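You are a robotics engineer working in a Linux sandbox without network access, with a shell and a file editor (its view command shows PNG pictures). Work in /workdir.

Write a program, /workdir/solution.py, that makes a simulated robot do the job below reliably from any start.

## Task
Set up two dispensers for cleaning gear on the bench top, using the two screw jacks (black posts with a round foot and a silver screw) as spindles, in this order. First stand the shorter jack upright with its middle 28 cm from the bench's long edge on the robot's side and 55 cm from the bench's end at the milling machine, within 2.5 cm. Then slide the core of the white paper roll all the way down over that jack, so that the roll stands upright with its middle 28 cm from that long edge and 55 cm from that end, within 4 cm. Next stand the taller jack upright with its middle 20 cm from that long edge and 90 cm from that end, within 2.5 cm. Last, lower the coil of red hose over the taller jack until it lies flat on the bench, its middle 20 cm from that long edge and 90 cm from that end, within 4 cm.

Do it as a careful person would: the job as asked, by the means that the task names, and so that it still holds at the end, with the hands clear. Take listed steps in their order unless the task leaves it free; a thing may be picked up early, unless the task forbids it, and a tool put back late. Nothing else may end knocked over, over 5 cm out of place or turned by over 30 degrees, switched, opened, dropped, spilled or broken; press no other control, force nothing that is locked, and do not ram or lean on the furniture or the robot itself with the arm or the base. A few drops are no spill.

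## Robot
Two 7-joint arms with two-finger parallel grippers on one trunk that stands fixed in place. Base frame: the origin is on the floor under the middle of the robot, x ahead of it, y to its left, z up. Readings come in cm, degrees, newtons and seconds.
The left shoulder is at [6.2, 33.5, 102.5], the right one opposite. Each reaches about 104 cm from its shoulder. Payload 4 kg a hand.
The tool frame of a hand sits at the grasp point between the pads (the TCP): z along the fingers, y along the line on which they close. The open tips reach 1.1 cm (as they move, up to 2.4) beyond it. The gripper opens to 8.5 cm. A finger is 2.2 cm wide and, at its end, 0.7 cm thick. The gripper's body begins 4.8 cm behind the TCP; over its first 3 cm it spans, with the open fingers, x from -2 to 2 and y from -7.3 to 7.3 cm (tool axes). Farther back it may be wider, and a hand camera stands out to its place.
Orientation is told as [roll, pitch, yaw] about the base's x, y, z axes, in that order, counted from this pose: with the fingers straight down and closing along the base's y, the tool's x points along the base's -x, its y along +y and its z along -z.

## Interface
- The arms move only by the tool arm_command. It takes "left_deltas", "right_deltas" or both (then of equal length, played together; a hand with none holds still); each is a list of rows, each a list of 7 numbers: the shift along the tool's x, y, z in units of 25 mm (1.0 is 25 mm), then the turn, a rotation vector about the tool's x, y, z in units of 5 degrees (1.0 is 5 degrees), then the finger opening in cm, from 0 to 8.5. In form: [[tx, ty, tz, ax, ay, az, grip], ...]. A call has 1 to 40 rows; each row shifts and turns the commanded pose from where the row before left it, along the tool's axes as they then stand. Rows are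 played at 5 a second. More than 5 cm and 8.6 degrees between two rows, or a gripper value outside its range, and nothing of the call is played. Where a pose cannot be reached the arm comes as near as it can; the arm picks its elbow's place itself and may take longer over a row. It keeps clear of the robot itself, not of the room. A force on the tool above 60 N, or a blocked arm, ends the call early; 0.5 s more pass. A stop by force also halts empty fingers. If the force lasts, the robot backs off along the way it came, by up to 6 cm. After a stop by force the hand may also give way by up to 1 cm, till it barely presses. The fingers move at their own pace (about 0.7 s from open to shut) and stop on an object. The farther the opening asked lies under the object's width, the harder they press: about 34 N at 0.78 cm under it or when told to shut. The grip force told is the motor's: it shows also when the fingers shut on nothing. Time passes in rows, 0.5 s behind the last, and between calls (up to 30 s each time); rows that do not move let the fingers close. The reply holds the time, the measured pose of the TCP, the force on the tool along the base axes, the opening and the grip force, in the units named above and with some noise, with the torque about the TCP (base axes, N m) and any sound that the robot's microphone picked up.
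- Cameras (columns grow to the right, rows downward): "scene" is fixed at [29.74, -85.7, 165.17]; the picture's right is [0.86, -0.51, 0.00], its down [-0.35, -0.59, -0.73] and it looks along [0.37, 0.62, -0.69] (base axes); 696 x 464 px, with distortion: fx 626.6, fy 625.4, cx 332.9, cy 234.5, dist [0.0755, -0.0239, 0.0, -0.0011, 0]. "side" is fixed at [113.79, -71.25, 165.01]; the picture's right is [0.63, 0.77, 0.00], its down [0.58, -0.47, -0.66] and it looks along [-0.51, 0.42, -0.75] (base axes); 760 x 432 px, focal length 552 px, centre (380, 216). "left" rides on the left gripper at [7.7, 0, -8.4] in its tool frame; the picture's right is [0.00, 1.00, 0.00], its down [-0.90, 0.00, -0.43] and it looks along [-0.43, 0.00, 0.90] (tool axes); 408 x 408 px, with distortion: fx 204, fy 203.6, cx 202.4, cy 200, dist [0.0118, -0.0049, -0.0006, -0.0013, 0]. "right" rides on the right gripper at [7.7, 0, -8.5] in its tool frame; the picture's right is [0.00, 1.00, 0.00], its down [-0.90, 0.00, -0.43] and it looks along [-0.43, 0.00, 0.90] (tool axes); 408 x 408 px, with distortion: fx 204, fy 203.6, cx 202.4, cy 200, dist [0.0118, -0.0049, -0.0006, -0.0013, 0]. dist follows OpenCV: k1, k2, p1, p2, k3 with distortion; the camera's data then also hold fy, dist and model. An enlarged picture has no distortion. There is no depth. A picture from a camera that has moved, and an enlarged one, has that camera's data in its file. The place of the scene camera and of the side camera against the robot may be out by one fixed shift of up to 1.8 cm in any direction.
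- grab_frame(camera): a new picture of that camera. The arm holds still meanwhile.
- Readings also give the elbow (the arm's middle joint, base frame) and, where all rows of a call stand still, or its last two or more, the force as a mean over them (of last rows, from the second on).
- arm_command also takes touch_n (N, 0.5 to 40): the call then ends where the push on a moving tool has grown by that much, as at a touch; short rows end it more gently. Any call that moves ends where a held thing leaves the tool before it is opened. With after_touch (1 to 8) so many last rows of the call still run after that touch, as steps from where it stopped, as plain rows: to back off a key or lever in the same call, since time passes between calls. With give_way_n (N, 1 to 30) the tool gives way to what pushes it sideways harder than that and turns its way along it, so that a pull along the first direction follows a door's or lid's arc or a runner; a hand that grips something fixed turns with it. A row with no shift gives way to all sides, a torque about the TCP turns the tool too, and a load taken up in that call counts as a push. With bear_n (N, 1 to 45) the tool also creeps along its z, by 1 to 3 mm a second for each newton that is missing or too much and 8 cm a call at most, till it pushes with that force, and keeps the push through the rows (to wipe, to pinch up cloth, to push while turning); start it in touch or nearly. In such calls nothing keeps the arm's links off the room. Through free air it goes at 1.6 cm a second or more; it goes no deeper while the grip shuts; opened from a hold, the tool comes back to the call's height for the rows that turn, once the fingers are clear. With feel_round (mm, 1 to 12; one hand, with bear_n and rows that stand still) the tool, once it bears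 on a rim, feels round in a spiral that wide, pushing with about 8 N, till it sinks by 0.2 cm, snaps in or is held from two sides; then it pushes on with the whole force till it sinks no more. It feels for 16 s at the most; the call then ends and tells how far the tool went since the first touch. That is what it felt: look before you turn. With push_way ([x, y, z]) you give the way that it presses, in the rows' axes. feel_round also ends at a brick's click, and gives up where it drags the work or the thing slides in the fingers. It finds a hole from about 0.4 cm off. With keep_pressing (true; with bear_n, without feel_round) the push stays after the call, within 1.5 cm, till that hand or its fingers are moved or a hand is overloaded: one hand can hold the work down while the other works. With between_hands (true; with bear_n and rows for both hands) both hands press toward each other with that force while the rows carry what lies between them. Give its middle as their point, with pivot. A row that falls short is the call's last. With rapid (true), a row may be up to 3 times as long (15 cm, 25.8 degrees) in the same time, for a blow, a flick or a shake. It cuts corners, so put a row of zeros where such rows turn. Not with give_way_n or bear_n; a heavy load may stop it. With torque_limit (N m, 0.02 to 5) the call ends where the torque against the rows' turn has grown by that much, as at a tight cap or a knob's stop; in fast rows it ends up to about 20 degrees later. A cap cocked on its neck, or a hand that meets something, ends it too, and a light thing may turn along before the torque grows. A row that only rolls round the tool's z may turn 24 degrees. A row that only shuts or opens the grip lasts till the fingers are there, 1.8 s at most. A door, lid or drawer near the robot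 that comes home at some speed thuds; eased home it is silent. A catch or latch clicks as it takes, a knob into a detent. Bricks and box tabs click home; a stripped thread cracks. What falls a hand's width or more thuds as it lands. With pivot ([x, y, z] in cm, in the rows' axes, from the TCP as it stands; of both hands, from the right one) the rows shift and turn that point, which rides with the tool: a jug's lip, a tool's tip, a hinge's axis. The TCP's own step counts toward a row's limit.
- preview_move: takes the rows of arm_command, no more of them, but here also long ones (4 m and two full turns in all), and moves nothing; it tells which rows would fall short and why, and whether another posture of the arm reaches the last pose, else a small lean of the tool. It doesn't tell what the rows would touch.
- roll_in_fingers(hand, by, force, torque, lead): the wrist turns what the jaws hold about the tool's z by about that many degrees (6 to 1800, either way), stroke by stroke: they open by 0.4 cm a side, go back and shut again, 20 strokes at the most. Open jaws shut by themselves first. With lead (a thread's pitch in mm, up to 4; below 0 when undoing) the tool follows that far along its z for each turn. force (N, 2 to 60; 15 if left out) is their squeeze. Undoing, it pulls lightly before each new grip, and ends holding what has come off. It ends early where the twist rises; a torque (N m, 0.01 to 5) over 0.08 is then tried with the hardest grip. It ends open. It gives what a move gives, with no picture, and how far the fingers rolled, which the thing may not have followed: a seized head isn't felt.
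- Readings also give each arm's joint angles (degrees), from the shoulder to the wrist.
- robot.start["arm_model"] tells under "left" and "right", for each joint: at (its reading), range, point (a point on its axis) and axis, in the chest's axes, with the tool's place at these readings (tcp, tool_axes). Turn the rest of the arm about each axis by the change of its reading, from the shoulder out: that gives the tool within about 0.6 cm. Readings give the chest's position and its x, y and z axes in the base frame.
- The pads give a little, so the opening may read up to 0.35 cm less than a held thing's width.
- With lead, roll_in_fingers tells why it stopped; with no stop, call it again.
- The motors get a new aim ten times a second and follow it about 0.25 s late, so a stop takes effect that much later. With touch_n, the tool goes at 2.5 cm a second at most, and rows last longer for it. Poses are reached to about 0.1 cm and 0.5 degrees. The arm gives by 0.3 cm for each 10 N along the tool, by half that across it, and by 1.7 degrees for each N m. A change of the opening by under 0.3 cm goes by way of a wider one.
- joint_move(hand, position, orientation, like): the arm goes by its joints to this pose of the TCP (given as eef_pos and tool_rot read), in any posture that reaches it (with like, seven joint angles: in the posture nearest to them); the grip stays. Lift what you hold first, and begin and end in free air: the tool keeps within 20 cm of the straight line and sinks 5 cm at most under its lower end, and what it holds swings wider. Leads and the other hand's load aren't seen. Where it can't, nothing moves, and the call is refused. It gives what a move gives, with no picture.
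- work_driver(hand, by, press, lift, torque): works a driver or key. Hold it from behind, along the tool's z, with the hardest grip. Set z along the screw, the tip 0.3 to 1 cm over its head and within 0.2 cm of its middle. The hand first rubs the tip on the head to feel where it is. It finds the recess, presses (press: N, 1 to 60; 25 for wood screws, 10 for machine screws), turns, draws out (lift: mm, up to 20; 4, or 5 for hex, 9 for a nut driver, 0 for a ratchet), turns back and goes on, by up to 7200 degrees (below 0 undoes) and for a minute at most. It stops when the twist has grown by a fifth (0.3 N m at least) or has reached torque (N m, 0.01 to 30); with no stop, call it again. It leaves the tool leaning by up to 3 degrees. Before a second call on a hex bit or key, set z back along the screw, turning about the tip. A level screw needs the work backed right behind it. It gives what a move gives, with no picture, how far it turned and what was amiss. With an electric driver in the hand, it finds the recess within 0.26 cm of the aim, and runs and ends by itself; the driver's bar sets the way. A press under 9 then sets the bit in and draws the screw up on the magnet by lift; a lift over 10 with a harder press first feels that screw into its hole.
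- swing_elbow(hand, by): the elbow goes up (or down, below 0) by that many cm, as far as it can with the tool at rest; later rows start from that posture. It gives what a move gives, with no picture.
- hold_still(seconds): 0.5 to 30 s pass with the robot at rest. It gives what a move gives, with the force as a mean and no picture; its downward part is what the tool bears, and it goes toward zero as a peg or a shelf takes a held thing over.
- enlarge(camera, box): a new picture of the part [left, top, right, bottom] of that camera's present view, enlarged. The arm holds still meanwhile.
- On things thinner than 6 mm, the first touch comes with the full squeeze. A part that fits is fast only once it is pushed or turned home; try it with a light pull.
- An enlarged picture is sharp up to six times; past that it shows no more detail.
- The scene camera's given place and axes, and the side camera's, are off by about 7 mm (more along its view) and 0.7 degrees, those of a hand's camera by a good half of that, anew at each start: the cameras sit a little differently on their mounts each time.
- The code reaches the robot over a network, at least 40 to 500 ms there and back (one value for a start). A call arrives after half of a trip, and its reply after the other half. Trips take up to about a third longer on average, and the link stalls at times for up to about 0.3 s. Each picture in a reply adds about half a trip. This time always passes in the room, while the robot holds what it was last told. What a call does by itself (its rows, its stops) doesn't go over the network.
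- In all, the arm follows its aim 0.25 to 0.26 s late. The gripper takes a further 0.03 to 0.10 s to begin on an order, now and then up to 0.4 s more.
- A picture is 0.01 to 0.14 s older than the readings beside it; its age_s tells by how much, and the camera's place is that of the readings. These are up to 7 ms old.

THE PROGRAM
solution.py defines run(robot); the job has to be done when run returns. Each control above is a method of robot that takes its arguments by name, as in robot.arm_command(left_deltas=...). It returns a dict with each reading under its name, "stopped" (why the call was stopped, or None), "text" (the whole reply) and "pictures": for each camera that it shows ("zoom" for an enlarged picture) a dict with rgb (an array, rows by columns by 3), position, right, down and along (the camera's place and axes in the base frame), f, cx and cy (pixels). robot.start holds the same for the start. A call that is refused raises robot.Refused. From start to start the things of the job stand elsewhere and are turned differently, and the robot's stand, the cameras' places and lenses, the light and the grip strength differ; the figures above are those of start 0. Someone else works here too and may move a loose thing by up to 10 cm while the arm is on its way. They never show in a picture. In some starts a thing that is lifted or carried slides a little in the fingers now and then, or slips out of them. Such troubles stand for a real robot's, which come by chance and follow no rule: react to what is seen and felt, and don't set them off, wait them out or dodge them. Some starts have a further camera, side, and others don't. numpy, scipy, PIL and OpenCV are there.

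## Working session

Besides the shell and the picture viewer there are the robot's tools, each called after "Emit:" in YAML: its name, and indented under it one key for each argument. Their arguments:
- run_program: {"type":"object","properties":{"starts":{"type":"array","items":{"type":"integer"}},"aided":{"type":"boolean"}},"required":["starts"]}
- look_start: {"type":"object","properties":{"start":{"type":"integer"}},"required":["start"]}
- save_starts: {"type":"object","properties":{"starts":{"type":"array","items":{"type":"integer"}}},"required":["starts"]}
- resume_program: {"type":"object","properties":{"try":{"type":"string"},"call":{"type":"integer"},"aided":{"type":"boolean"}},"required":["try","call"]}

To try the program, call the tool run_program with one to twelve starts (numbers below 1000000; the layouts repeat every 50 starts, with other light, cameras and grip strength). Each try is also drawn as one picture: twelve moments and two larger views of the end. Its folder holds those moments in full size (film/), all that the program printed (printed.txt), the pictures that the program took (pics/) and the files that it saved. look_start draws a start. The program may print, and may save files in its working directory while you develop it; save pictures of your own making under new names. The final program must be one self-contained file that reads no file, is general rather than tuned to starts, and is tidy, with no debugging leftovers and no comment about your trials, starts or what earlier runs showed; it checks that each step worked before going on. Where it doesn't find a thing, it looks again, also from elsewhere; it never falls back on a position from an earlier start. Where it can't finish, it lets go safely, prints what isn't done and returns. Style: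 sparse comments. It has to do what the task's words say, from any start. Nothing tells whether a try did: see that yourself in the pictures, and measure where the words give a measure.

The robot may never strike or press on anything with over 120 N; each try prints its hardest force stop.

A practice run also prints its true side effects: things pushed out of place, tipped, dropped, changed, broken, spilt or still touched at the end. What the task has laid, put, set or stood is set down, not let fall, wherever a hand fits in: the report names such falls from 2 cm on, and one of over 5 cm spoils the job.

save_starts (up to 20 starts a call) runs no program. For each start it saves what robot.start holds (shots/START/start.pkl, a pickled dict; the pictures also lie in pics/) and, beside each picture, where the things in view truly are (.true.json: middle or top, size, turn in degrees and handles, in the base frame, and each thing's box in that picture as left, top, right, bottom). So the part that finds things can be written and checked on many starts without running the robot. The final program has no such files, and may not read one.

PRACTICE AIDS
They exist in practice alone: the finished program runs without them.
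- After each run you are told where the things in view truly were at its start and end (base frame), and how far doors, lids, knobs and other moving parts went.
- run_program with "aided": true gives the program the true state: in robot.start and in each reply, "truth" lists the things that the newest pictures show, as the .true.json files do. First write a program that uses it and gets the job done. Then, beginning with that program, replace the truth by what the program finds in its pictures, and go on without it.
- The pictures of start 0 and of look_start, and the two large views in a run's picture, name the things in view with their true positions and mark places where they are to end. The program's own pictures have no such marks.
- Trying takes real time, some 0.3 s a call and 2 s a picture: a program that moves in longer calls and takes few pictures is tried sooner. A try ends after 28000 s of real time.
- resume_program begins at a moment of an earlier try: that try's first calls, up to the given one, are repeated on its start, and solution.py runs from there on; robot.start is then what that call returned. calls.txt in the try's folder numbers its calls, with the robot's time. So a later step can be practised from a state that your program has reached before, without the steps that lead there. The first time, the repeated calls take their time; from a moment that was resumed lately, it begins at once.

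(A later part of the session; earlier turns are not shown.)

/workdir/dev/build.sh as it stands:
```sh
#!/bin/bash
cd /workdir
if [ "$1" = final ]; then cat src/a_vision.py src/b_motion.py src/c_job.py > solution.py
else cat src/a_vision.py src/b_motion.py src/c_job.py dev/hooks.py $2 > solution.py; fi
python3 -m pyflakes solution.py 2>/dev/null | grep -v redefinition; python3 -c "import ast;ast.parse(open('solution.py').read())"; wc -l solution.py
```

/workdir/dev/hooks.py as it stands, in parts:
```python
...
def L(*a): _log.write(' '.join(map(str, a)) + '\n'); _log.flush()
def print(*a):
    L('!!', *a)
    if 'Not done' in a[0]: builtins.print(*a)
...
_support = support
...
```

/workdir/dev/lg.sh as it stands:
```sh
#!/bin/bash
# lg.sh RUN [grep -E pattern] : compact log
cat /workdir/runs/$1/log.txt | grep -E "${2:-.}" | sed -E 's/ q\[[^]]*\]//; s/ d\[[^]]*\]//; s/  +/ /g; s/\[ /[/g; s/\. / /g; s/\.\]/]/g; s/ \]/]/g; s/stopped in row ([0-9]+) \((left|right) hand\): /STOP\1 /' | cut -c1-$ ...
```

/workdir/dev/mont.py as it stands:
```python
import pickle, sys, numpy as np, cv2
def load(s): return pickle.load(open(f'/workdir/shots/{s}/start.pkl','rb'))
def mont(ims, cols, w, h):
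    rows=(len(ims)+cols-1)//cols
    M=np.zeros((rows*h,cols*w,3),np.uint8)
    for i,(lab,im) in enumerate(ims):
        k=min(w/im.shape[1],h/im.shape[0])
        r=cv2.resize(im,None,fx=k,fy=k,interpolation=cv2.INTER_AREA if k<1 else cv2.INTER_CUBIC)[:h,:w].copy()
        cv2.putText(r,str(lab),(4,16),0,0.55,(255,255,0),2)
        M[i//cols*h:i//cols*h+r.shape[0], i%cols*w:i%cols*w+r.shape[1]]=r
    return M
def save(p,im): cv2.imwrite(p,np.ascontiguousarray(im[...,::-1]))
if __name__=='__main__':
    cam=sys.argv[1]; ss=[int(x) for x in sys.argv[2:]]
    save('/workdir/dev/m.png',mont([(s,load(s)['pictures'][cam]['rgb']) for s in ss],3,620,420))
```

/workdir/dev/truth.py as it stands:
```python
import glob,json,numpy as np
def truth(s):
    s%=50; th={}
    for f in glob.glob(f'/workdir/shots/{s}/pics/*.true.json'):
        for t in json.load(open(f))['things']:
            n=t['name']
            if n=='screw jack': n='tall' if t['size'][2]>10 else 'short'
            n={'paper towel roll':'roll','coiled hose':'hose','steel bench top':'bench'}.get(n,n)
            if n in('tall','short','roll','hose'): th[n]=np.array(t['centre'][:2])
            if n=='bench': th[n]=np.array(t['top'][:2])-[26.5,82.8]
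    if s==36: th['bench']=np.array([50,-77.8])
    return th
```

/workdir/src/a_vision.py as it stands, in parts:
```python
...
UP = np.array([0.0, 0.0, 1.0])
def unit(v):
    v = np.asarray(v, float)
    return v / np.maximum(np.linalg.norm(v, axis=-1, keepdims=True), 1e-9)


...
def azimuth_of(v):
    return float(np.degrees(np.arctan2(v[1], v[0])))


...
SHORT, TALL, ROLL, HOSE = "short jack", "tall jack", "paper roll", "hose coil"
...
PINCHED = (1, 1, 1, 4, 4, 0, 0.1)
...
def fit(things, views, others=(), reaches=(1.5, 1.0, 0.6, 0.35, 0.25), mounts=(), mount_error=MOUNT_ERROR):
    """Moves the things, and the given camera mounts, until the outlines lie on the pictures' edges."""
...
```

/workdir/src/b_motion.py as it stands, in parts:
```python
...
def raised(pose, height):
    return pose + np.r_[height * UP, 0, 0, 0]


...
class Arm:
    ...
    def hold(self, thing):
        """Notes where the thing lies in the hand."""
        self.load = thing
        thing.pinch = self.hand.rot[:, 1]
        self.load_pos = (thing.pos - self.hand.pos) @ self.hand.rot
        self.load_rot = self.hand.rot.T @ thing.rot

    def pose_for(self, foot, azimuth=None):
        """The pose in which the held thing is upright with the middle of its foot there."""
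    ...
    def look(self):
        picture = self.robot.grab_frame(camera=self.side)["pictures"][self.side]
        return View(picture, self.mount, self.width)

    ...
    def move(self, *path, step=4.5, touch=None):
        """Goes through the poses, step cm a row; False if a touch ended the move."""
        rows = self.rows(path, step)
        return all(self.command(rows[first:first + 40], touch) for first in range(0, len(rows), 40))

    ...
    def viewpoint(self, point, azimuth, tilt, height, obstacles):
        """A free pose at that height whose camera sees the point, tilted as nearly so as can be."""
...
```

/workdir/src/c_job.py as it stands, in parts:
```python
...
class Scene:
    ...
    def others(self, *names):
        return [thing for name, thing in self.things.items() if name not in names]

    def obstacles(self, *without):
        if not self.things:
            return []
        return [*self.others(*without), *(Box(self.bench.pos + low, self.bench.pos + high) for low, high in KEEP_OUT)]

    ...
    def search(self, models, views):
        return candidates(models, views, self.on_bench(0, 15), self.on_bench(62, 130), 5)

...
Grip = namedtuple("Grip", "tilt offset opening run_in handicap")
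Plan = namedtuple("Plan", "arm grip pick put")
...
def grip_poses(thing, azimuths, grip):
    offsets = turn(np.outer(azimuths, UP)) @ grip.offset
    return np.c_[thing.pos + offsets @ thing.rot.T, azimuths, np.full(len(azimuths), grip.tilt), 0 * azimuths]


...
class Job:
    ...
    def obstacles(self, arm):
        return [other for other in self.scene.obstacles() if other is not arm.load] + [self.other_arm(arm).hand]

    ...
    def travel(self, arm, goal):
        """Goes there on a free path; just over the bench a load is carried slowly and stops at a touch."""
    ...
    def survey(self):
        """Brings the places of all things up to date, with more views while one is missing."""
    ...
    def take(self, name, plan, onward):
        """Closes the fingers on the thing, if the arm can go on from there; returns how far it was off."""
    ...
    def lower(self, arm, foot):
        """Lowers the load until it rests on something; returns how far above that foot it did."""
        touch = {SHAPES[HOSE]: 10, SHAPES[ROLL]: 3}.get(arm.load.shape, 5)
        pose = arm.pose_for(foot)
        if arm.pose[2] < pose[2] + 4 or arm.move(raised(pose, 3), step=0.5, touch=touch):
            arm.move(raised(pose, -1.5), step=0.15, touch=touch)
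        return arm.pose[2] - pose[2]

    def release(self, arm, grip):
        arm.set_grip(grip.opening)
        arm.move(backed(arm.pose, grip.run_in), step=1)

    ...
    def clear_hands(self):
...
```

Emit:
run_program:
  starts: [0,5]
  aided: true

```text
start 0: the program ran to its end; ended at 126 s after 66 calls; force stops 0; side effects: none; picture: runs/015_start0/film.png
truly, at the start (base frame, cm): screw jack middle [84.2, -44.5, 75.6], turned 160.0 degrees; steel bench top top [81.5, -5.0, 72.0], turned 180.0 degrees; paper towel roll middle [71.7, -16.9, 83.5], turned -88.0 degrees; screw jack middle [58.2, -24.1, 78.0], turned -11.0 degrees; coiled hose middle [71.0, 24.8, 75.4], turned 17.0 degrees; cycle stop button middle [52.3, -72.9, 112.6], slid to -0.0 (shut 0.0, open 0.4); cycle start button middle [52.3, -73.8, 117.4], slid to -0.0 (shut 0.0, open 0.4); emergency stop button middle [52.5, -72.7, 122.9], slid to 0.0 (shut 0.0, open 0.8); jack five head middle [58.2, -24.1, 93.0], turned to -0.0 degrees (shut 0.0, open 3600.0); feed dial middle [63.5, -72.9, 113.2], turned to 30.0 degrees (shut -90.0, open 90.0); end key middle [60.7, -74.4, 117.9], slid to -0.0 (shut 0.0, open 0.2); count zero key middle [58.3, -75.0, 120.8], slid to -0.0 (shut 0.0, open 0.2); rel key middle [63.0, -74.4, 117.7], slid to -0.0 (shut 0.0, open 0.2); hold key middle [60.6, -75.0, 120.8], slid to -0.0 (shut 0.0, open 0.2); c lock key middle [58.0, -75.6, 123.7], slid to -0.0 (shut 0.0, open 0.2); jack five thread middle [58.2, -24.1, 86.3], slid to -0.0 (shut 0.0, open 2.0)
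truly, at the end (base frame, cm): screw jack middle [84.2, -44.5, 75.6], turned 160.0 degrees; steel bench top top [81.5, -5.0, 72.0], turned 180.0 degrees; paper towel roll middle [70.6, -18.2, 83.5], turned -91.0 degrees; screw jack middle [58.2, -24.1, 78.0], turned -11.0 degrees; coiled hose middle [71.0, 24.8, 75.4], turned 17.0 degrees; jack five head middle [58.2, -24.1, 93.0], turned to -0.0 degrees (shut 0.0, open 3600.0); jack five thread middle [58.2, -24.1, 86.3], slid to -0.0 (shut 0.0, open 2.0); degreaser bottle trigger middle [58.1, 48.9, 90.0], turned to -0.0 degrees (shut 0.0, open 20.0); cycle stop button middle [52.3, -72.9, 112.6], slid to -0.0 (shut 0.0, open 0.4); emergency stop button middle [52.5, -72.7, 122.9], slid to 0.0 (shut 0.0, open 0.8); degreaser bottle middle [61.0, 50.0, 83.2], turned 20.0 degrees; feed dial middle [63.5, -72.9, 113.2], turned to 30.0 degrees (shut -90.0, open 90.0); cycle start button middle [52.3, -73.8, 117.4], slid to -0.0 (shut 0.0, open 0.4); jack three head middle [84.2, -44.5, 84.0], turned to -0.0 degrees (shut 0.0, open 3600.0)
truly, parts that move: cycle stop button slides from 0 (shut) to 4 (open) mm: -0 at the start, -0 to -0 on the way, -0 at the end; cycle start button slides from 0 (shut) to 4 (open) mm: -0 at the start, -0 to -0 on the way, -0 at the end; emergency stop button slides from 0 (shut) to 8 (open) mm: 0 at the start, 0 to 0 on the way, 0 at the end; jack five head turns from 0 (shut) to 3600 (open) degrees: -0 at the start, -0 to -0 on the way, -0 at the end; feed dial turns from -90 (shut) to 90 (open) degrees: 30 at the start, 30 to 30 on the way, 30 at the end; end key slides from 0 (shut) to 2 (open) mm: -0 at the start, -0 to -0 on the way, -0 at the end; count zero key slides from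 0 (shut) to 2 (open) mm: -0 at the start, -0 to -0 on the way, -0 at the end; rel key slides from 0 (shut) to 2 (open) mm: -0 at the start, -0 to -0 on the way, -0 at the end
Not done: the short jack isn't in its place.
Not done: the paper roll isn't in its place.
Not done: the tall jack isn't in its place.
Not done: the hose coil isn't in its place.

start 5: the program ran to its end; ended at 209 s after 124 calls; force stops 0; side effects: paper towel roll was let fall 3 cm into its place; picture: runs/015_start5/film.png
truly, at the start (base frame, cm): screw jack middle [61.2, -18.4, 75.6], turned 172.0 degrees; steel bench top top [76.5, 0.0, 72.0], turned 180.0 degrees; paper towel roll middle [81.5, -15.0, 83.5], turned 84.0 degrees; screw jack middle [59.6, -8.7, 78.0], turned 162.0 degrees; coiled hose middle [68.5, 30.9, 75.4], turned 5.0 degrees; jack five head middle [59.6, -8.7, 93.0], turned to -0.0 degrees (shut 0.0, open 3600.0); jack three head middle [61.2, -18.4, 84.0], turned to -0.0 degrees (shut 0.0, open 3600.0); jack five thread middle [59.6, -8.7, 86.3], slid to -0.0 (shut 0.0, open 2.0); jack three thread middle [61.2, -18.4, 79.3], slid to -0.0 (shut 0.0, open 2.0); degreaser bottle trigger middle [53.1, 53.9, 90.0], turned to -0.0 degrees (shut 0.0, open 20.0)
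truly, at the end (base frame, cm): screw jack middle [61.2, -18.4, 75.6], turned 172.0 degrees; steel bench top top [76.5, 0.0, 72.0], turned 180.0 degrees; paper towel roll middle [84.4, -18.2, 83.5], turned 86.0 degrees; screw jack middle [59.6, -8.7, 78.0], turned 162.0 degrees; coiled hose middle [68.5, 30.9, 75.4], turned 5.0 degrees; jack five head middle [59.6, -8.7, 93.0], turned to -0.0 degrees (shut 0.0, open 3600.0); jack three head middle [61.2, -18.4, 84.0], turned to -0.0 degrees (shut 0.0, open 3600.0); jack five thread middle [59.6, -8.7, 86.3], slid to -0.0 (shut 0.0, open 2.0); jack three thread middle [61.2, -18.4, 79.3], slid to -0.0 (shut 0.0, open 2.0); degreaser bottle trigger middle [53.1, 53.9, 90.0], turned to -0.0 degrees (shut 0.0, open 20.0)
truly, parts that move: jack five head turns from 0 (shut) to 3600 (open) degrees: -0 at the start, -0 to -0 on the way, -0 at the end; jack three head turns from 0 (shut) to 3600 (open) degrees: -0 at the start, -0 to -0 on the way, -0 at the end; jack five thread slides from 0 (shut) to 20 (open) mm: -0 at the start, -0 to -0 on the way, -0 at the end; jack three thread slides from 0 (shut) to 20 (open) mm: -0 at the start, -0 to -0 on the way, -0 at the end; degreaser bottle trigger turns from 0 (shut) to 20 (open) degrees: -0 at the start, -0 to -0 on the way, -0 at the end; vice two front jaw slides from 0 (shut) to 12 (open) mm: 6.1 at the start, 6.1 to 6.1 on the way, 6.1 at the end; program eighteen key slides from 0 (shut) to 2 (open) mm: -0 at the start, -0 to -0 on the way, -0 at the end; program fifteen key slides from 0 (shut) to 2 (open) mm: -0 at the start, -0 to -0 on the way, -0 at the end
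Not done: the short jack isn't in its place.
Not done: the paper roll isn't in its place.
Not done: the tall jack isn't in its place.
Not done: the hose coil isn't in its place.
```

```bash
cd /workdir && for r in runs/015_*; do echo $r; grep -E 'PROBE|!! T' $r/log.txt | sed -E 's/  +/ /g' | cut -c1-210; done
```

```text
runs/015_start0
PROBE 2.6 t 94.6 w 3.18 f 18.4 sup 0.84 2 sq 0.18 axis [0.03 0.8 ] top-tcp [-0.72 -2.78 -0.42] true-vis [ 0.18 -0.58 -0.06]
PROBE 2.6 t 106.0 w 3.18 f 18.3 sup 0.87 2 sq 0.181 axis [0.1 0.69] top-tcp [-0.67 -2.84 -0.42] true-vis [ 0.17 -0.62 -0.01]
!! Trying again: the held thing slipped out
runs/015_start5
PROBE 2.6 t 89.7 w 3.23 f 20.6 sup 0.89 2 sq 0.162 axis [1.77 0.72] top-tcp [-0.54 -2.95 -0.19] true-vis [ 0.13 -0.43 -0.06]
PROBE 2.6 t 101.5 w 3.23 f 20.3 sup 0.89 2 sq 0.168 axis [3.18 0.52] top-tcp [-0.51 -2.98 -0.32] true-vis [ 0.17 -0.49 -0.06]
PROBE 2.9 t 151.8 w 3.28 f 13.3 sup 0.88 2 sq 0.127 axis [ 1.26 -0.07] top-tcp [-0.65 -3.18 -0.42] true-vis [ 0.27 -0.47 -0.08]
PROBE 2.9 t 161.5 w 3.23 f 13.2 sup 0.86 2 sq 0.123 axis [ 5.32 -0.78] top-tcp [-0.63 -3.13 -0.6 ] true-vis [ 0.2 -0.46 -0.06]
!! Trying again: the held thing slipped out
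```

```bash
cd /workdir && for r in 013_start0 013_start5 013_start9 013_start20 013_start32 015_start0 015_start5; do echo $r; dev/lg.sh $r 'arm r.* w(2\.[5-9]|3\.|0\.)' 110 | awk '{print}' | grep -vE 'arm r10 .*r10' | awk 'BEGIN{n=0} {if ($0 ~ / r10 / && n>6) next; n++; print}' | sed -E 's/the (force on|held).*//' | head -${N:-12} | tail -n +1 | awk '{w=$0; sub(/.* w/,"",w); sub(/ .*/,"",w); z=$7; printf "%s %s z%s w%s | ", $2,$4,z,w}'; echo; done
```

```text
013_start0
t81 r3 z83.7 w2.55 | t131 r3 z95.8 w3.12 | t133 r6 z98.2 w3.12 | t135 r1 z98.2 w3.12 | t143 r19 z111.4 w3.02 | t145 r3 z111.3 w3.02 | t147 r6 z111.2 w2.73 | t160 r8 z111.4 w2.73 | t168 r34 z108.4 w2.73 | t174 r1 z108.4 w2.67 | t178 r3 z108.4 w2.67 | t183 r4 z108.4 w2.67 | 
013_start5
t77 r3 z83.6 w2.68 | t79 r6 z86.1 w2.68 | t88 r22 z86 w2.68 | t90 r3 z86 w2.68 | t95 r29 z83.6 w2.68 | t128 r3 z95.3 w3.22 | t131 r6 z97.8 w2.75 | t139 r17 z110.6 w2.72 | t141 r6 z110.8 w2.72 | t143 r3 z110.7 w2.72 | t144 r3 z110.6 w2.72 | t157 r12 z110.6 w2.72 | 
013_start9
t71 r3 z83.5 w2.74 | t73 r6 z85.9 w2.74 | t82 r20 z86.2 w2.74 | t83 r3 z86 w2.74 | t88 r30 z83.5 w2.74 | t128 r3 z95.2 w3.41 | t130 r6 z97.6 w3.32 | t133 r12 z97.8 w0.0 | t163 r3 z95.4 w3.29 | t165 r6 z97.7 w3.22 | t171 r11 z97.8 w3.22 | t178 r19 z110.6 w3.11 | 
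013_start20
t130 r3 z96 w3.21 | t132 r6 z98.1 w3.13 | t139 r18 z98.6 w3.13 | t141 r3 z98.5 w3.13 | t146 r29 z96.1 w3.13 | t191 r3 z95.7 w3.41 | t193 r6 z98 w3.33 | t195 r1 z98 w3.33 | t204 r22 z111.2 w3.33 | t206 r3 z111.2 w3.33 | t208 r6 z111.3 w3.33 | t220 r5 z111.4 w3.29 | 
013_start32
t82 r3 z83.6 w2.69 | t84 r6 z86 w2.69 | t92 r18 z86.2 w2.69 | t93 r3 z86.1 w2.69 | t98 r29 z83.6 w2.69 | t138 r3 z96 w3.31 | t140 r6 z98.2 w3.12 | t150 r21 z98.7 w3.12 | t151 r3 z98.5 w3.05 | t156 r29 z96.3 w3.05 | t188 r3 z95.7 w3.51 | t190 r6 z98.1 w3.36 | 
015_start0
t80 r3 z95.5 w3.18 | t83 r10 z101.3 w3.18 | t98 r11 z101.4 w3.18 | t109 r11 z97.9 w2.59 | 
015_start5
t76 r3 z95.3 w3.23 | t79 r10 z101.2 w3.23 | t93 r11 z101.3 w3.23 | t104 r10 z97.3 w3.24 | t108 r25 z95.4 w3.24 | t138 r3 z95.5 w3.28 | t141 r10 z101.3 w3.28 | t155 r11 z101.4 w3.23 | t168 r26 z95.8 w3.23 | t198 r3 z95.2 w3.36 | 
```

```bash
cd /workdir && dev/lg.sh 015_start0 'arm r|TRUE paper|!! T' 120 | tail -14;  dev/lg.sh 015_start5 'arm r|TRUE paper|!! T' 120 | tail -13; ls runs/015_start5/pics | head -40 | tr '\n' ' '
```

```text
 #31 t70 arm r5 [69.1 -21.3 101.3 14 26.2 0] w5.72 F[0.3 0 -0.2] 
 #34 t73 arm r3 [69.3 -21.2 101.7 14 26.2 0] w5.72 F[-0.1 0.3 -0.1] 
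 #35 t77 arm r17 [72.4 -20.3 95.4 14.5 26.2 0] w5.72 F[-0.2 -0.1 -0.3] touch2.5 
 #37 t80 arm r3 [72.5 -20.3 95.5 14.5 26.1 0] w3.18 F[-0.2 -0.5 1.3] 
 #38 t83 arm r10 [72.4 -20.4 101.3 14.4 26.1 -0.2] w3.18 F[-0.4 -0.1 -1.4] 
 TRUE paper (72.1, -16.9, 89.3) (11.2, 11.2, 23.0)
 #47 t98 arm r11 [72.7 -20.6 101.4 14.5 26.1 -0.1] w3.18 F[0.1 -0.1 -2.2] 
 TRUE paper (72.3, -17.0, 89.5) (11.2, 11.2, 23.0)
 #56 t109 arm r11 [71.8 -20 97.9 14.5 25.8 -0.5] w2.59 F[-0.3 0.5 0.2] STOP9 the held thing left the tool; 
 #57 t111 arm r3 [71.8 -20 97.9 14.5 25.8 -0.5] w8.53 F[0 -0.2 0.1] 
!! Trying again: the held thing slipped out
 #58 t113 arm r8 [69.4 -20.7 103.4 14.5 25.8 -0.5] w8.53 F[-0.4 -0.3 0.2] 
 #60 t116 arm r7 [55 -29.9 114.7 0 20.1 0] w8.53 F[-0.9 -0.5 0.6] 
 TRUE paper (70.6, -18.2, 83.5) (11.2, 11.2, 23.0)
 #97 t172 arm r9 [79.2 -18.2 102.5 14.1 20.8 0.7] w5.73 F[-0.1 0.1 0.1] 
 #99 t175 arm r9 [54.7 -30 114.8 0.1 20 0.2] w5.73 F[-0.7 -0.3 0.3] 
 TRUE paper (81.6, -13.8, 83.5) (11.2, 11.2, 23.0)
 #107 t185 arm r7 [70 -16.9 106.2 14.5 33.7 0] w5.73 F[0.8 0.3 -0.5] 
 #110 t188 arm r5 [79.9 -17.8 101.4 14.8 26 -0.2] w5.73 F[0.5 -0.2 -0.2] 
 #113 t190 arm r3 [79 -18 101.7 14.8 26 -0.2] w5.73 F[-0 -0 0.3] 
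 #114 t195 arm r17 [81.9 -17.2 95.2 14.4 26 0.3] w5.73 F[0.2 -0.2 0.4] touch2.5 
 #116 t198 arm r3 [82 -17.2 95.2 14.5 25.9 0.2] w3.36 F[-0 0.2 0.4] 
 #117 t201 arm r10 [82 -17.2 101.3 14.5 26.1 0.2] w3.11 F[-0.2 0 -0.2] STOP10 the held thing left the tool 
 #118 t203 arm r3 [82 -17.2 101.3 14.5 26.1 0.2] w8.52 F[0.2 0 0.1] 
!! Trying again: the held thing slipped out
 #120 t206 arm r10 [54.9 -30 114.6 0.1 20.2 0] w8.52 F[-0.9 -0.1 0.1] 
 TRUE paper (84.4, -18.2, 83.5) (11.2, 11.2, 23.0)
000_left.json 000_left.png 000_right.json 000_right.png 000_scene.json 000_scene.png 000_side.json 000_side.png 009_right.json 009_right.png 010_left.json 010_left.png 016_left.json 016_left.png 022_right.json 022_right.png 025_right.json 025_right.png 029_right.json 029_right.png 033_right.json 033_right.png 038_right.json 038_right.png 043_right.json 043_right.png 049_left.json 049_left.png 053_left.json 053_left.png 054_right.json 054_right.png 060_left.json 060_left.png 064_left.json 064_left.png 065_right.json 065_right.png 078_right.json 078_right.png 
```

```bash
cd /workdir && for r in 013_start0 013_start5 013_start20; do dev/lg.sh $r 'arm r' 120 | tail -1; done; python3 - <<'EOF'
import sys,glob; sys.path.insert(0,'/workdir/dev')
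from mont import *
ims=[]
for r in ('013_start0','013_start5','013_start20'):
    fs=sorted(glob.glob(f'/workdir/runs/{r}/pics/*.png'))
    ims.append((r,cv2.imread(fs[-1])[...,::-1]))
for r in ('013_start0','013_start5','013_start20'):
    fs=sorted(glob.glob(f'/workdir/runs/{r}/film/*.png')); im=cv2.imread(fs[-1])[...,::-1]; print(im.shape)
    ims.append((r,im))
save('/workdir/dev/m.png',mont(ims,3,520,420))
EOF
```

```text
 #147 t320 arm r40 [82.7 -35.9 104.4 0.4 29.7 -0.2] w2.67 F[0 -0.5 0.8] touch2.5 STOP36 the force on the tool change 
 #142 t300 arm r40 [78.1 -31.5 104.2 4.2 23 5.2] w2.72 F[0.7 -0.3 0.4] touch2.5 STOP39 the force on the tool change 
 #164 t335 arm r40 [77.8 -30.3 103 4.6 33.1 -1.4] w3.27 F[-0.2 -0.5 0.7] touch2.5 STOP40 the force on the tool change 
(400, 640, 3)
(400, 640, 3)
(400, 640, 3)
```

View /workdir/dev/m.png

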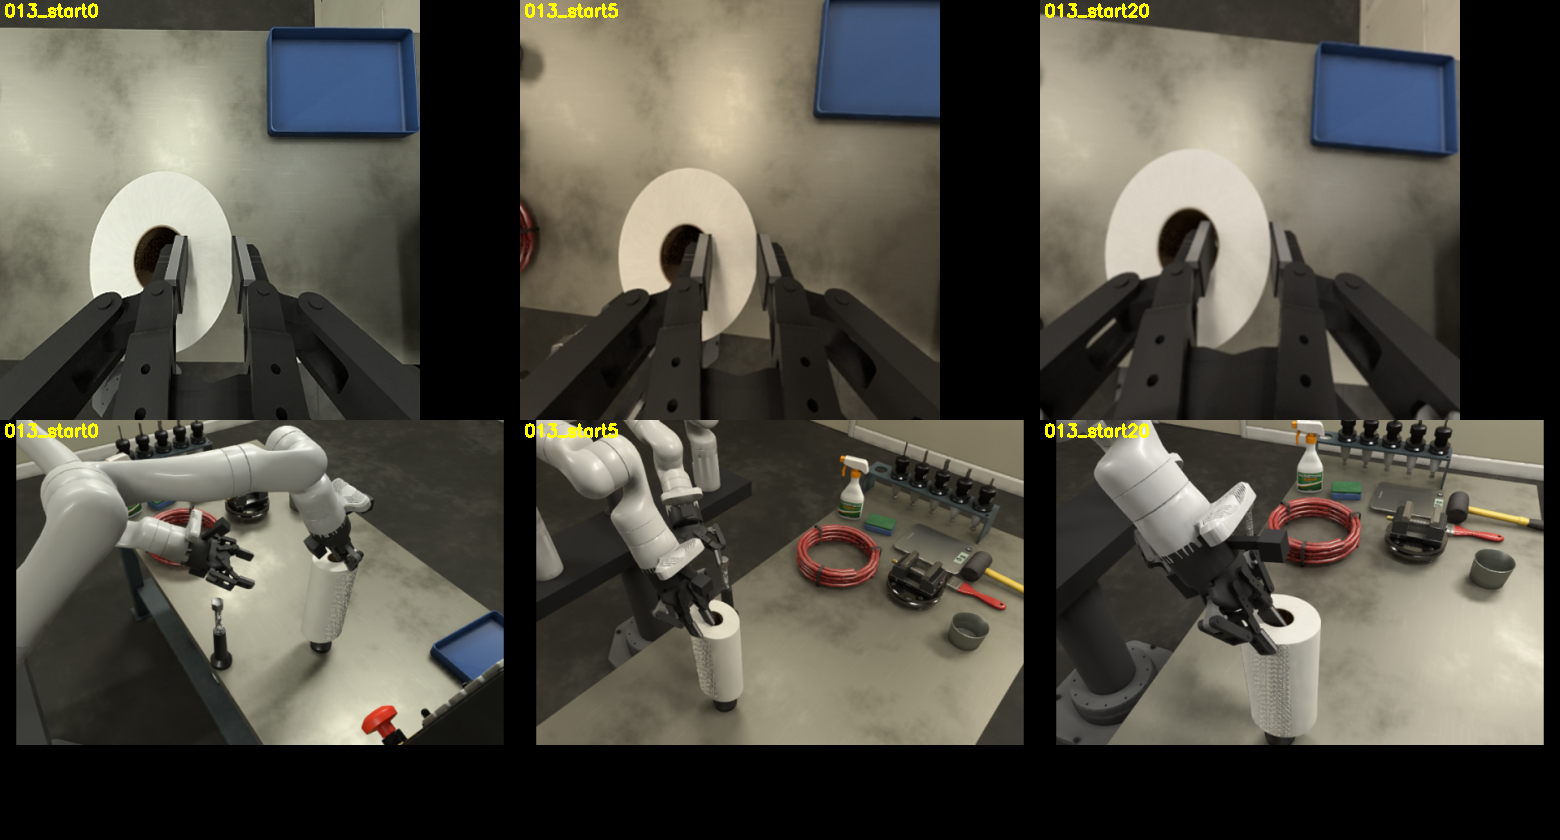

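```bash
cd /workdir && cat > dev/x_pinch.py <<'EOF'

# experiment: squash against pinch
def cg(tilt, S, cap):
    sin, cos, tan = (f(np.radians(tilt)) for f in (np.sin, np.cos, np.tan))
    depth = min(max((S - 2.2 * cos) / tan, S * sin * cos), cap)
    span = depth * tan + min(depth / tan, 2.2 * cos)
    ahead = depth * tan - span / 2 + 1.1 * cos - 2.15 * sin
    return Grip(tilt, (ahead, -3.45, 23 - depth + 1.1 * sin + 2.15 * cos), 5.7, 7, 0.08 * tilt)
def _one(self, home, tilt, S, opening):
        sc = self.scene
        arm = self.arms['right']; helper = self.arms['left']
        grip = cg(tilt, S, 3.9)
        pick = grip_poses(sc.things[ROLL], np.array([azimuth_of(home - arm.shoulder)]), grip)[0]
        plan = Plan(arm, grip, pick, pick)
        sg = arm.set_grip
        arm.set_grip = lambda o: sg(opening if o == 0 else o)
        try: self.take(ROLL, plan, [])
        finally: del arm.set_grip
        w0 = arm.width
        roll = sc.things[ROLL]; roll.squash, roll.freedom = 0.14, np.array(PINCHED); arm.hold(roll)
        z0 = (roll.top - arm.pose[:3])[2]
        arm.move(raised(arm.pose, 3), step=0.8)
        for k in range(2):
            views = []
            for az in ((-30, -80) if k == 0 else (-80, -30)):
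                pose = helper.viewpoint(roll.pos + 9 * UP, az, 56, 101, self.obstacles(helper))
                if pose is not None: self.travel(helper, pose); views.append(helper.look())
            fit([roll], [*views, arm.look()], sc.others(ROLL), reaches=(2.5, 2, 1.5, 1, 0.6, 0.35, 0.25)); arm.hold(roll)
            way = unit(arm.hand.rot[:, 1] * (1, 1, 0)); fwd = np.cross(way, UP)
            r = arm.robot.hold_still(seconds=1)
            L('PROBE', tilt, S, opening, 'w', w0, arm.width, 'f', r['right_finger_force'], 'sup', round(_support(roll, views), 2), len(views), 'sq', round(roll.squash, 3), 'axis', np.degrees(roll.axis @ np.c_[fwd, way]).round(1), 'top-tcp', (roll.top - arm.pose[:3]) @ np.c_[fwd, way, UP], 'z0', z0.round(2))
            if k == 0:
                p = arm.pose.copy(); q = p - np.r_[4 * fwd, 0, 0, 0]; arm.move(q, raised(q, 5), q, p, step=2.5)
        arm.move(arm.pose_for(home + 2 * UP), step=0.5)
        self.lower(arm, home); self.release(arm, grip)
def _step(self, name):
    home = self.scene.things[ROLL].pos.copy()
    for a in ((15, 3.2, 0), (15, 3.2, 2.9), (15, 3.2, 3.2), (8, 3.2, 0), (8, 3.2, 3.2), (22, 3.3, 0), (22, 3.3, 3.0), (15, 2.8, 0)):
        try: _one(self, home, *a)
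        except Setback as e: L('PROBE', a, e)
        self.clear_hands(); self.survey()
    raise SystemExit
Job.do_step = _step
ROUNDS = 1
_run2 = run
def run(robot):
    try: _run2(robot)
    except SystemExit: pass
EOF
dev/build.sh dev dev/x_pinch.py; python3 - <<'EOF'
import sys; sys.path.insert(0,'/workdir/dev')
from truth import truth
import numpy as np
d=[(round(float(np.hypot(*(truth(s)['roll']-[6.2,-33.5]))),0),s) for s in range(50)]
print(sorted(d))
EOF
```

```text
1346 solution.py
[(54.0, 34), (54.0, 49), (55.0, 21), (56.0, 12), (56.0, 16), (56.0, 25), (61.0, 47), (65.0, 28), (67.0, 18), (68.0, 0), (68.0, 35), (68.0, 40), (68.0, 42), (71.0, 13), (71.0, 23), (72.0, 6), (72.0, 24), (73.0, 31), (73.0, 45), (74.0, 4), (74.0, 29), (75.0, 30), (75.0, 38), (75.0, 46), (77.0, 9), (77.0, 15), (78.0, 5), (78.0, 11), (78.0, 22), (79.0, 43), (80.0, 19), (80.0, 27), (81.0, 26), (82.0, 41), (83.0, 2), (83.0, 14), (83.0, 17), (84.0, 3), (84.0, 44), (85.0, 1), (85.0, 36), (87.0, 10), (88.0, 8), (88.0, 33), (90.0, 39), (91.0, 7), (92.0, 48), (93.0, 20), (94.0, 37), (95.0, 32)]
```

Emit:
run_program:
  starts: [0,50]
  aided: true

```text
start 0: the program ran to its end; ended at 571 s after 339 calls; force stops 0; side effects: none; picture: runs/016_start0/film.png
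truly, at the start (base frame, cm): screw jack middle [84.2, -44.5, 75.6], turned 160.0 degrees; steel bench top top [81.5, -5.0, 72.0], turned 180.0 degrees; paper towel roll middle [71.7, -16.9, 83.5], turned -88.0 degrees; screw jack middle [58.2, -24.1, 78.0], turned -11.0 degrees; coiled hose middle [71.0, 24.8, 75.4], turned 17.0 degrees; cycle stop button middle [52.3, -72.9, 112.6], slid to -0.0 (shut 0.0, open 0.4); cycle start button middle [52.3, -73.8, 117.4], slid to -0.0 (shut 0.0, open 0.4); emergency stop button middle [52.5, -72.7, 122.9], slid to 0.0 (shut 0.0, open 0.8); jack five head middle [58.2, -24.1, 93.0], turned to -0.0 degrees (shut 0.0, open 3600.0); feed dial middle [63.5, -72.9, 113.2], turned to 30.0 degrees (shut -90.0, open 90.0); end key middle [60.7, -74.4, 117.9], slid to -0.0 (shut 0.0, open 0.2); count zero key middle [58.3, -75.0, 120.8], slid to -0.0 (shut 0.0, open 0.2); rel key middle [63.0, -74.4, 117.7], slid to -0.0 (shut 0.0, open 0.2); hold key middle [60.6, -75.0, 120.8], slid to -0.0 (shut 0.0, open 0.2); c lock key middle [58.0, -75.6, 123.7], slid to -0.0 (shut 0.0, open 0.2); jack five thread middle [58.2, -24.1, 86.3], slid to -0.0 (shut 0.0, open 2.0)
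truly, at the end (base frame, cm): screw jack middle [84.2, -44.5, 75.6], turned 160.0 degrees; steel bench top top [81.5, -5.0, 72.0], turned 180.0 degrees; paper towel roll middle [71.4, -16.4, 83.5], turned -124.0 degrees; screw jack middle [58.2, -24.1, 78.0], turned -11.0 degrees; coiled hose middle [71.0, 24.8, 75.4], turned 17.0 degrees; jack five head middle [58.2, -24.1, 93.0], turned to -0.0 degrees (shut 0.0, open 3600.0); jack five thread middle [58.2, -24.1, 86.3], slid to -0.0 (shut 0.0, open 2.0); degreaser bottle trigger middle [58.1, 48.9, 90.0], turned to -0.0 degrees (shut 0.0, open 20.0); cycle stop button middle [52.3, -72.9, 112.6], slid to -0.0 (shut 0.0, open 0.4); degreaser bottle middle [61.0, 50.0, 83.2], turned 20.0 degrees; emergency stop button middle [52.5, -72.7, 122.9], slid to 0.0 (shut 0.0, open 0.8); feed dial middle [63.5, -72.9, 113.2], turned to 30.0 degrees (shut -90.0, open 90.0); cycle start button middle [52.3, -73.8, 117.4], slid to -0.0 (shut 0.0, open 0.4); jack three head middle [84.2, -44.5, 84.0], turned to -0.0 degrees (shut 0.0, open 3600.0); end key middle [60.7, -74.4, 117.9], slid to -0.0 (shut 0.0, open 0.2)
truly, parts that move: cycle stop button slides from 0 (shut) to 4 (open) mm: -0 at the start, -0 to -0 on the way, -0 at the end; cycle start button slides from 0 (shut) to 4 (open) mm: -0 at the start, -0 to -0 on the way, -0 at the end; emergency stop button slides from 0 (shut) to 8 (open) mm: 0 at the start, 0 to 0 on the way, 0 at the end; jack five head turns from 0 (shut) to 3600 (open) degrees: -0 at the start, -0 to -0 on the way, -0 at the end; feed dial turns from -90 (shut) to 90 (open) degrees: 30 at the start, 30 to 30 on the way, 30 at the end; end key slides from 0 (shut) to 2 (open) mm: -0 at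 the start, -0 to -0 on the way, -0 at the end; count zero key slides from 0 (shut) to 2 (open) mm: -0 at the start, -0 to -0 on the way, -0 at the end; rel key slides from 0 (shut) to 2 (open) mm: -0 at the start, -0 to -0 on the way, -0 at the end

start 50: the program ran to its end; ended at 444 s after 311 calls; force stops 0; side effects: none; picture: runs/016_start50/film.png
truly, at the start (base frame, cm): screw jack middle [84.2, -44.5, 75.6], turned 160.0 degrees; steel bench top top [81.5, -5.0, 72.0], turned 180.0 degrees; paper towel roll middle [71.7, -16.9, 83.5], turned -88.0 degrees; screw jack middle [58.2, -24.1, 78.0], turned -11.0 degrees; coiled hose middle [71.0, 24.8, 75.4], turned 17.0 degrees; jack five head middle [58.2, -24.1, 93.0], turned to -0.0 degrees (shut 0.0, open 3600.0); jack five thread middle [58.2, -24.1, 86.3], slid to -0.0 (shut 0.0, open 2.0); degreaser bottle trigger middle [58.1, 48.9, 90.0], turned to -0.0 degrees (shut 0.0, open 20.0)
truly, at the end (base frame, cm): screw jack middle [84.2, -44.5, 75.6], turned 160.0 degrees; steel bench top top [81.5, -5.0, 72.0], turned 180.0 degrees; paper towel roll middle [75.5, -15.0, 83.5], turned -91.0 degrees; screw jack middle [58.2, -24.1, 78.0], turned -11.0 degrees; coiled hose middle [71.0, 24.8, 75.4], turned 17.0 degrees; jack five head middle [58.2, -24.1, 93.0], turned to -0.0 degrees (shut 0.0, open 3600.0); jack five thread middle [58.2, -24.1, 86.3], slid to -0.0 (shut 0.0, open 2.0); degreaser bottle trigger middle [58.1, 48.9, 90.0], turned to -0.0 degrees (shut 0.0, open 20.0); degreaser bottle middle [61.0, 50.0, 83.2], turned 20.0 degrees
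truly, parts that move: jack five head turns from 0 (shut) to 3600 (open) degrees: -0 at the start, -0 to -0 on the way, -0 at the end; jack five thread slides from 0 (shut) to 20 (open) mm: -0 at the start, -0 to -0 on the way, -0 at the end; degreaser bottle trigger turns from 0 (shut) to 20 (open) degrees: -0 at the start, -0 to -0 on the way, -0 at the end; jack three head turns from 0 (shut) to 3600 (open) degrees: -0 at the start, -0 to -0 on the way, -0 at the end; vice two front jaw slides from 0 (shut) to 12 (open) mm: 6.1 at the start, 6.1 to 6.1 on the way, 6.1 at the end; jack three thread slides from 0 (shut) to 20 (open) mm: -0 at the start, -0 to -0 on the way, -0 at the end; vice two screw turns from 0 (shut) to 1800 (open) degrees: 885 at the start, 885 to 885 on the way, 885 at the end
```

```bash
cd /workdir && for r in runs/016_*; do echo $r; grep -E 'PROBE|!! T' $r/log.txt | sed -E 's/  +/ /g' | cut -c1-210; done
```

```text
runs/016_start0
PROBE 15 3.2 0 w 3.11 3.11 f 28.8 sup 0.69 2 sq 0.196 axis [0.4 0.8] top-tcp [-0.29 -2.8 1.42] z0 1.32
PROBE (15, 3.2, 0) the held thing slipped out
PROBE 15 3.2 2.9 w 3.41 3.41 f 19.4 sup 0.79 2 sq 0.168 axis [0.6 0.7] top-tcp [-0.21 -2.92 1.48] z0 1.43
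PROBE 15 3.2 2.9 w 3.41 3.22 f 11.7 sup 0.86 2 sq 0.149 axis [14.1 -1.1] top-tcp [-0.14 -3.21 -0.36] z0 1.43
PROBE 15 3.2 3.2 w 3.58 3.58 f 12.6 sup 0.79 2 sq 0.141 axis [0.8 0.6] top-tcp [-0.22 -2.99 1.59] z0 1.53
PROBE 15 3.2 3.2 w 3.58 3.49 f 10.3 sup 0.82 2 sq 0.133 axis [4.8 0.9] top-tcp [-0.1 -3.03 1.5 ] z0 1.53
PROBE 8 3.2 0 w 3.25 3.17 f 27.8 sup 0.81 2 sq 0.186 axis [0.6 0.7] top-tcp [-0.27 -2.76 1.52] z0 1.44
PROBE 8 3.2 0 w 3.25 3.17 f 27.8 sup 0.8 2 sq 0.195 axis [0.4 0.4] top-tcp [-0.23 -2.81 1.53] z0 1.44
PROBE 8 3.2 3.2 w 3.47 3.4 f 9.8 sup 0.79 2 sq 0.122 axis [1.5 0.9] top-tcp [-0.14 -3.06 1.83] z0 1.71
PROBE 8 3.2 3.2 w 3.47 3.4 f 5.1 sup 0.81 2 sq 0.109 axis [5. 0.4] top-tcp [-0.09 -3.25 1.28] z0 1.71
PROBE 22 3.3 0 w 3.35 3.2 f 33.5 sup 0.82 2 sq 0.199 axis [ 2.1 -0.3] top-tcp [-0.31 -2.72 0.45] z0 0.49
PROBE 22 3.3 0 w 3.35 3.14 f 33.9 sup 0.76 2 sq 0.197 axis [3. 0.] top-tcp [-0.29 -2.71 0.41] z0 0.49
PROBE 22 3.3 3.0 w 3.43 3.27 f 12.5 sup 0.77 2 sq 0.136 axis [ 5.9 -6.6] top-tcp [-0.54 -3.51 -1.12] z0 0.56
PROBE 22 3.3 3.0 w 3.43 3.27 f 11.6 sup 0.72 2 sq 0.136 axis [ 6.2 -6.4] top-tcp [-0.58 -3.4 -1.08] z0 0.56
PROBE 15 2.8 0 w 3.09 3.09 f 29.4 sup 0.77 2 sq 0.202 axis [-0.4 0.3] top-tcp [-0.45 -2.93 0.23] z0 0.1
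PROBE 15 2.8 0 w 3.09 3.09 f 29.7 sup 0.73 2 sq 0.202 axis [0. 0.4] top-tcp [-0.42 -2.89 0.15] z0 0.1
runs/016_start50
PROBE 15 3.2 0 w 3.23 3.2 f 28.4 sup 0.68 2 sq 0.171 axis [0.4 0.9] top-tcp [-0.06 -2.88 1.4 ] z0 1.32
PROBE 15 3.2 0 w 3.23 3.2 f 28.6 sup 0.74 2 sq 0.174 axis [0.4 0.9] top-tcp [-0.07 -2.88 1.42] z0 1.32
PROBE (15, 3.2, 2.9) the paper roll isn't where it was
PROBE 15 3.2 3.2 w 3.4 3.4 f 9.1 sup 0.79 2 sq 0.123 axis [0.4 0.3] top-tcp [-0.1 -3.11 1.5 ] z0 1.43
PROBE 15 3.2 3.2 w 3.4 3.4 f 8.7 sup 0.78 2 sq 0.122 axis [0.8 0.1] top-tcp [-0.12 -3.15 1.49] z0 1.43
PROBE 8 3.2 0 w 3.12 3.06 f 30.1 sup 0.69 2 sq 0.19 axis [0.2 0.7] top-tcp [-0.1 -2.8 1.67] z0 1.54
PROBE 8 3.2 0 w 3.12 3.06 f 29.6 sup 0.8 2 sq 0.195 axis [0.2 0.6] top-tcp [-0.1 -2.85 1.66] z0 1.54
PROBE 8 3.2 3.2 w 3.36 3.36 f 8.1 sup 0.7 2 sq 0.106 axis [-0. 0.5] top-tcp [-0.14 -3.22 1.64] z0 1.55
PROBE 8 3.2 3.2 w 3.36 3.36 f 7.3 sup 0.72 2 sq 0.101 axis [0.1 0.4] top-tcp [-0.09 -3.18 1.68] z0 1.55
PROBE 22 3.3 0 w 3.38 3.22 f 30.7 sup 0.73 2 sq 0.179 axis [0.7 1.2] top-tcp [-0.07 -2.75 0.58] z0 0.57
PROBE 22 3.3 0 w 3.38 3.2 f 30.8 sup 0.73 2 sq 0.176 axis [0.7 1. ] top-tcp [-0.16 -2.78 0.55] z0 0.57
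PROBE 22 3.3 3.0 w 3.41 3.41 f 16.9 sup 0.71 2 sq 0.129 axis [1.8 0.4] top-tcp [-0.07 -2.94 0.64] z0 0.62
PROBE 22 3.3 3.0 w 3.41 3.39 f 16.1 sup 0.67 2 sq 0.124 axis [2. 0.2] top-tcp [-0.06 -2.96 0.68] z0 0.62
PROBE 15 2.8 0 w 3.08 3.08 f 33.0 sup 0.83 2 sq 0.194 axis [-0.1 0.9] top-tcp [-0.22 -2.86 0.18] z0 0.1
PROBE (15, 2.8, 0) the held thing slipped out
```

```bash
cd /workdir && python3 - <<'EOF'
import glob,re
for f in sorted(glob.glob('runs/013_*/log.txt')+glob.glob('runs/016_start50/log.txt')):
    L=open(f).read().split('\n'); out=[]; name=None
    for i,l in enumerate(L):
        if l.startswith('> take'): name=l.split()[2]; out.append('|'+name[0])
        if l.startswith('> survey') or l.startswith('> thread') or 'PROBE' in l: name=None
        if name and ' pic ' in l:
            n=next((m for m in L[i+1:i+6] if ' sup ' in m),None)
            if n and name in n: out.append(n.split()[1]+'/'+'%.1f'%max(abs(float(x)) for x in re.search(r'err\[(.*)\]',n).group(1).split()))
    print(f[5:16],' '.join(out))
EOF
dev/lg.sh 016_start50 . 120 | grep -B7 "isn't where" | cut -c1-120
```

```text
013_start0/ |s 0.78/0.1 0.80/0.1 0.78/0.1 |p 0.85/0.1 0.87/0.1 0.84/0.1 0.79/0.4 0.79/0.4 0.79/0.4 0.75/0.3 0.75/0.3 0.75/0.3
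013_start13 |s 0.78/0.2 0.57/0.2 0.78/0.2 |s 0.78/0.1 0.67/0.1 0.76/0.2 |s 0.78/0.2 0.80/0.2 0.76/0.2 |p 0.80/0.2 0.90/0.3 0.84/0.2 0.91/0.7 0.91/0.7 0.91/0.7 0.89/0.7 0.89/0.7 0.89/0.7
013_start20 |s 0.78/0.1 0.57/0.0 0.76/0.1 |p 0.79/0.1 0.88/0.1 0.84/0.1 |p 0.85/0.1 |p 0.82/0.1 0.84/0.2 0.77/0.2 0.94/0.4 0.94/0.4 0.94/0.4 0.77/0.3 0.77/0.3 0.77/0.3
013_start32 |s 0.78/0.2 0.80/0.1 0.74/0.1 |p 0.79/0.1 0.88/0.0 0.82/0.1 |p 0.86/0.1 0.87/0.0 0.81/0.0 0.89/0.3 0.89/0.3 0.89/0.3 0.81/0.4 0.81/0.4 0.81/0.4
013_start5/ |s 0.78/0.1 0.76/0.1 0.71/0.1 |p 0.88/0.1 0.88/0.1 0.86/0.1 0.68/0.3 0.68/0.3 0.68/0.3 0.73/0.4 0.73/0.4 0.73/0.4
013_start9/ |s 0.78/0.1 0.60/0.1 0.76/0.1 |p 0.89/0.0 0.89/0.0 0.87/0.0 |p 0.85/0.0 0.87/0.0 0.86/0.0 0.94/0.6 0.94/0.6 0.94/0.6 0.91/0.7 0.91/0.7 0.91/0.7
016_start50 |p 0.85/0.1 0.90/0.1 0.90/0.1 |p 0.85/0.0 0.90/0.0 0.30/1.6 |p 0.84/0.0 0.90/0.0 0.92/0.1 |p 0.84/0.1 0.90/0.1 0.90/0.1 |p 0.84/0.1 0.90/0.1 0.90/0.1 |p 0.86/0.1 0.89/0.1 0.85/0.1 |p 0.86/0.1 0.90/0.1 0.85/0.1 |p 0.85/0.1 0.90/0.1 0.82/0.1
 sup 0.84 v1 short [84.1 -44.61 72] err[-0.1 -0.11]
 sup 0.46 v1 tall [58.06 -24.2 72] err[-0.14 -0.1]
 #74 t120 arm r3 [70.5 -20.1 100.2 14.4 15.1 -0.1] w5.72 F[-0.2 0 0] 
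 #75 t124 arm r17 [72.2 -19.6 93.6 14.4 14.7 0.1] w5.72 F[0.6 -0.2 0.1] touch2.5 
 #76 pic right
 sup 0.30 v1 paper [71.07 -14.78 72] err[-0.43 1.62]
 #77 t127 arm r9 [70.5 -20.2 100.3 13.9 14.9 0.1] w5.72 F[-0.2 -0.1 -0.2] 
PROBE (15, 3.2, 2.9) the paper roll isn't where it was
```

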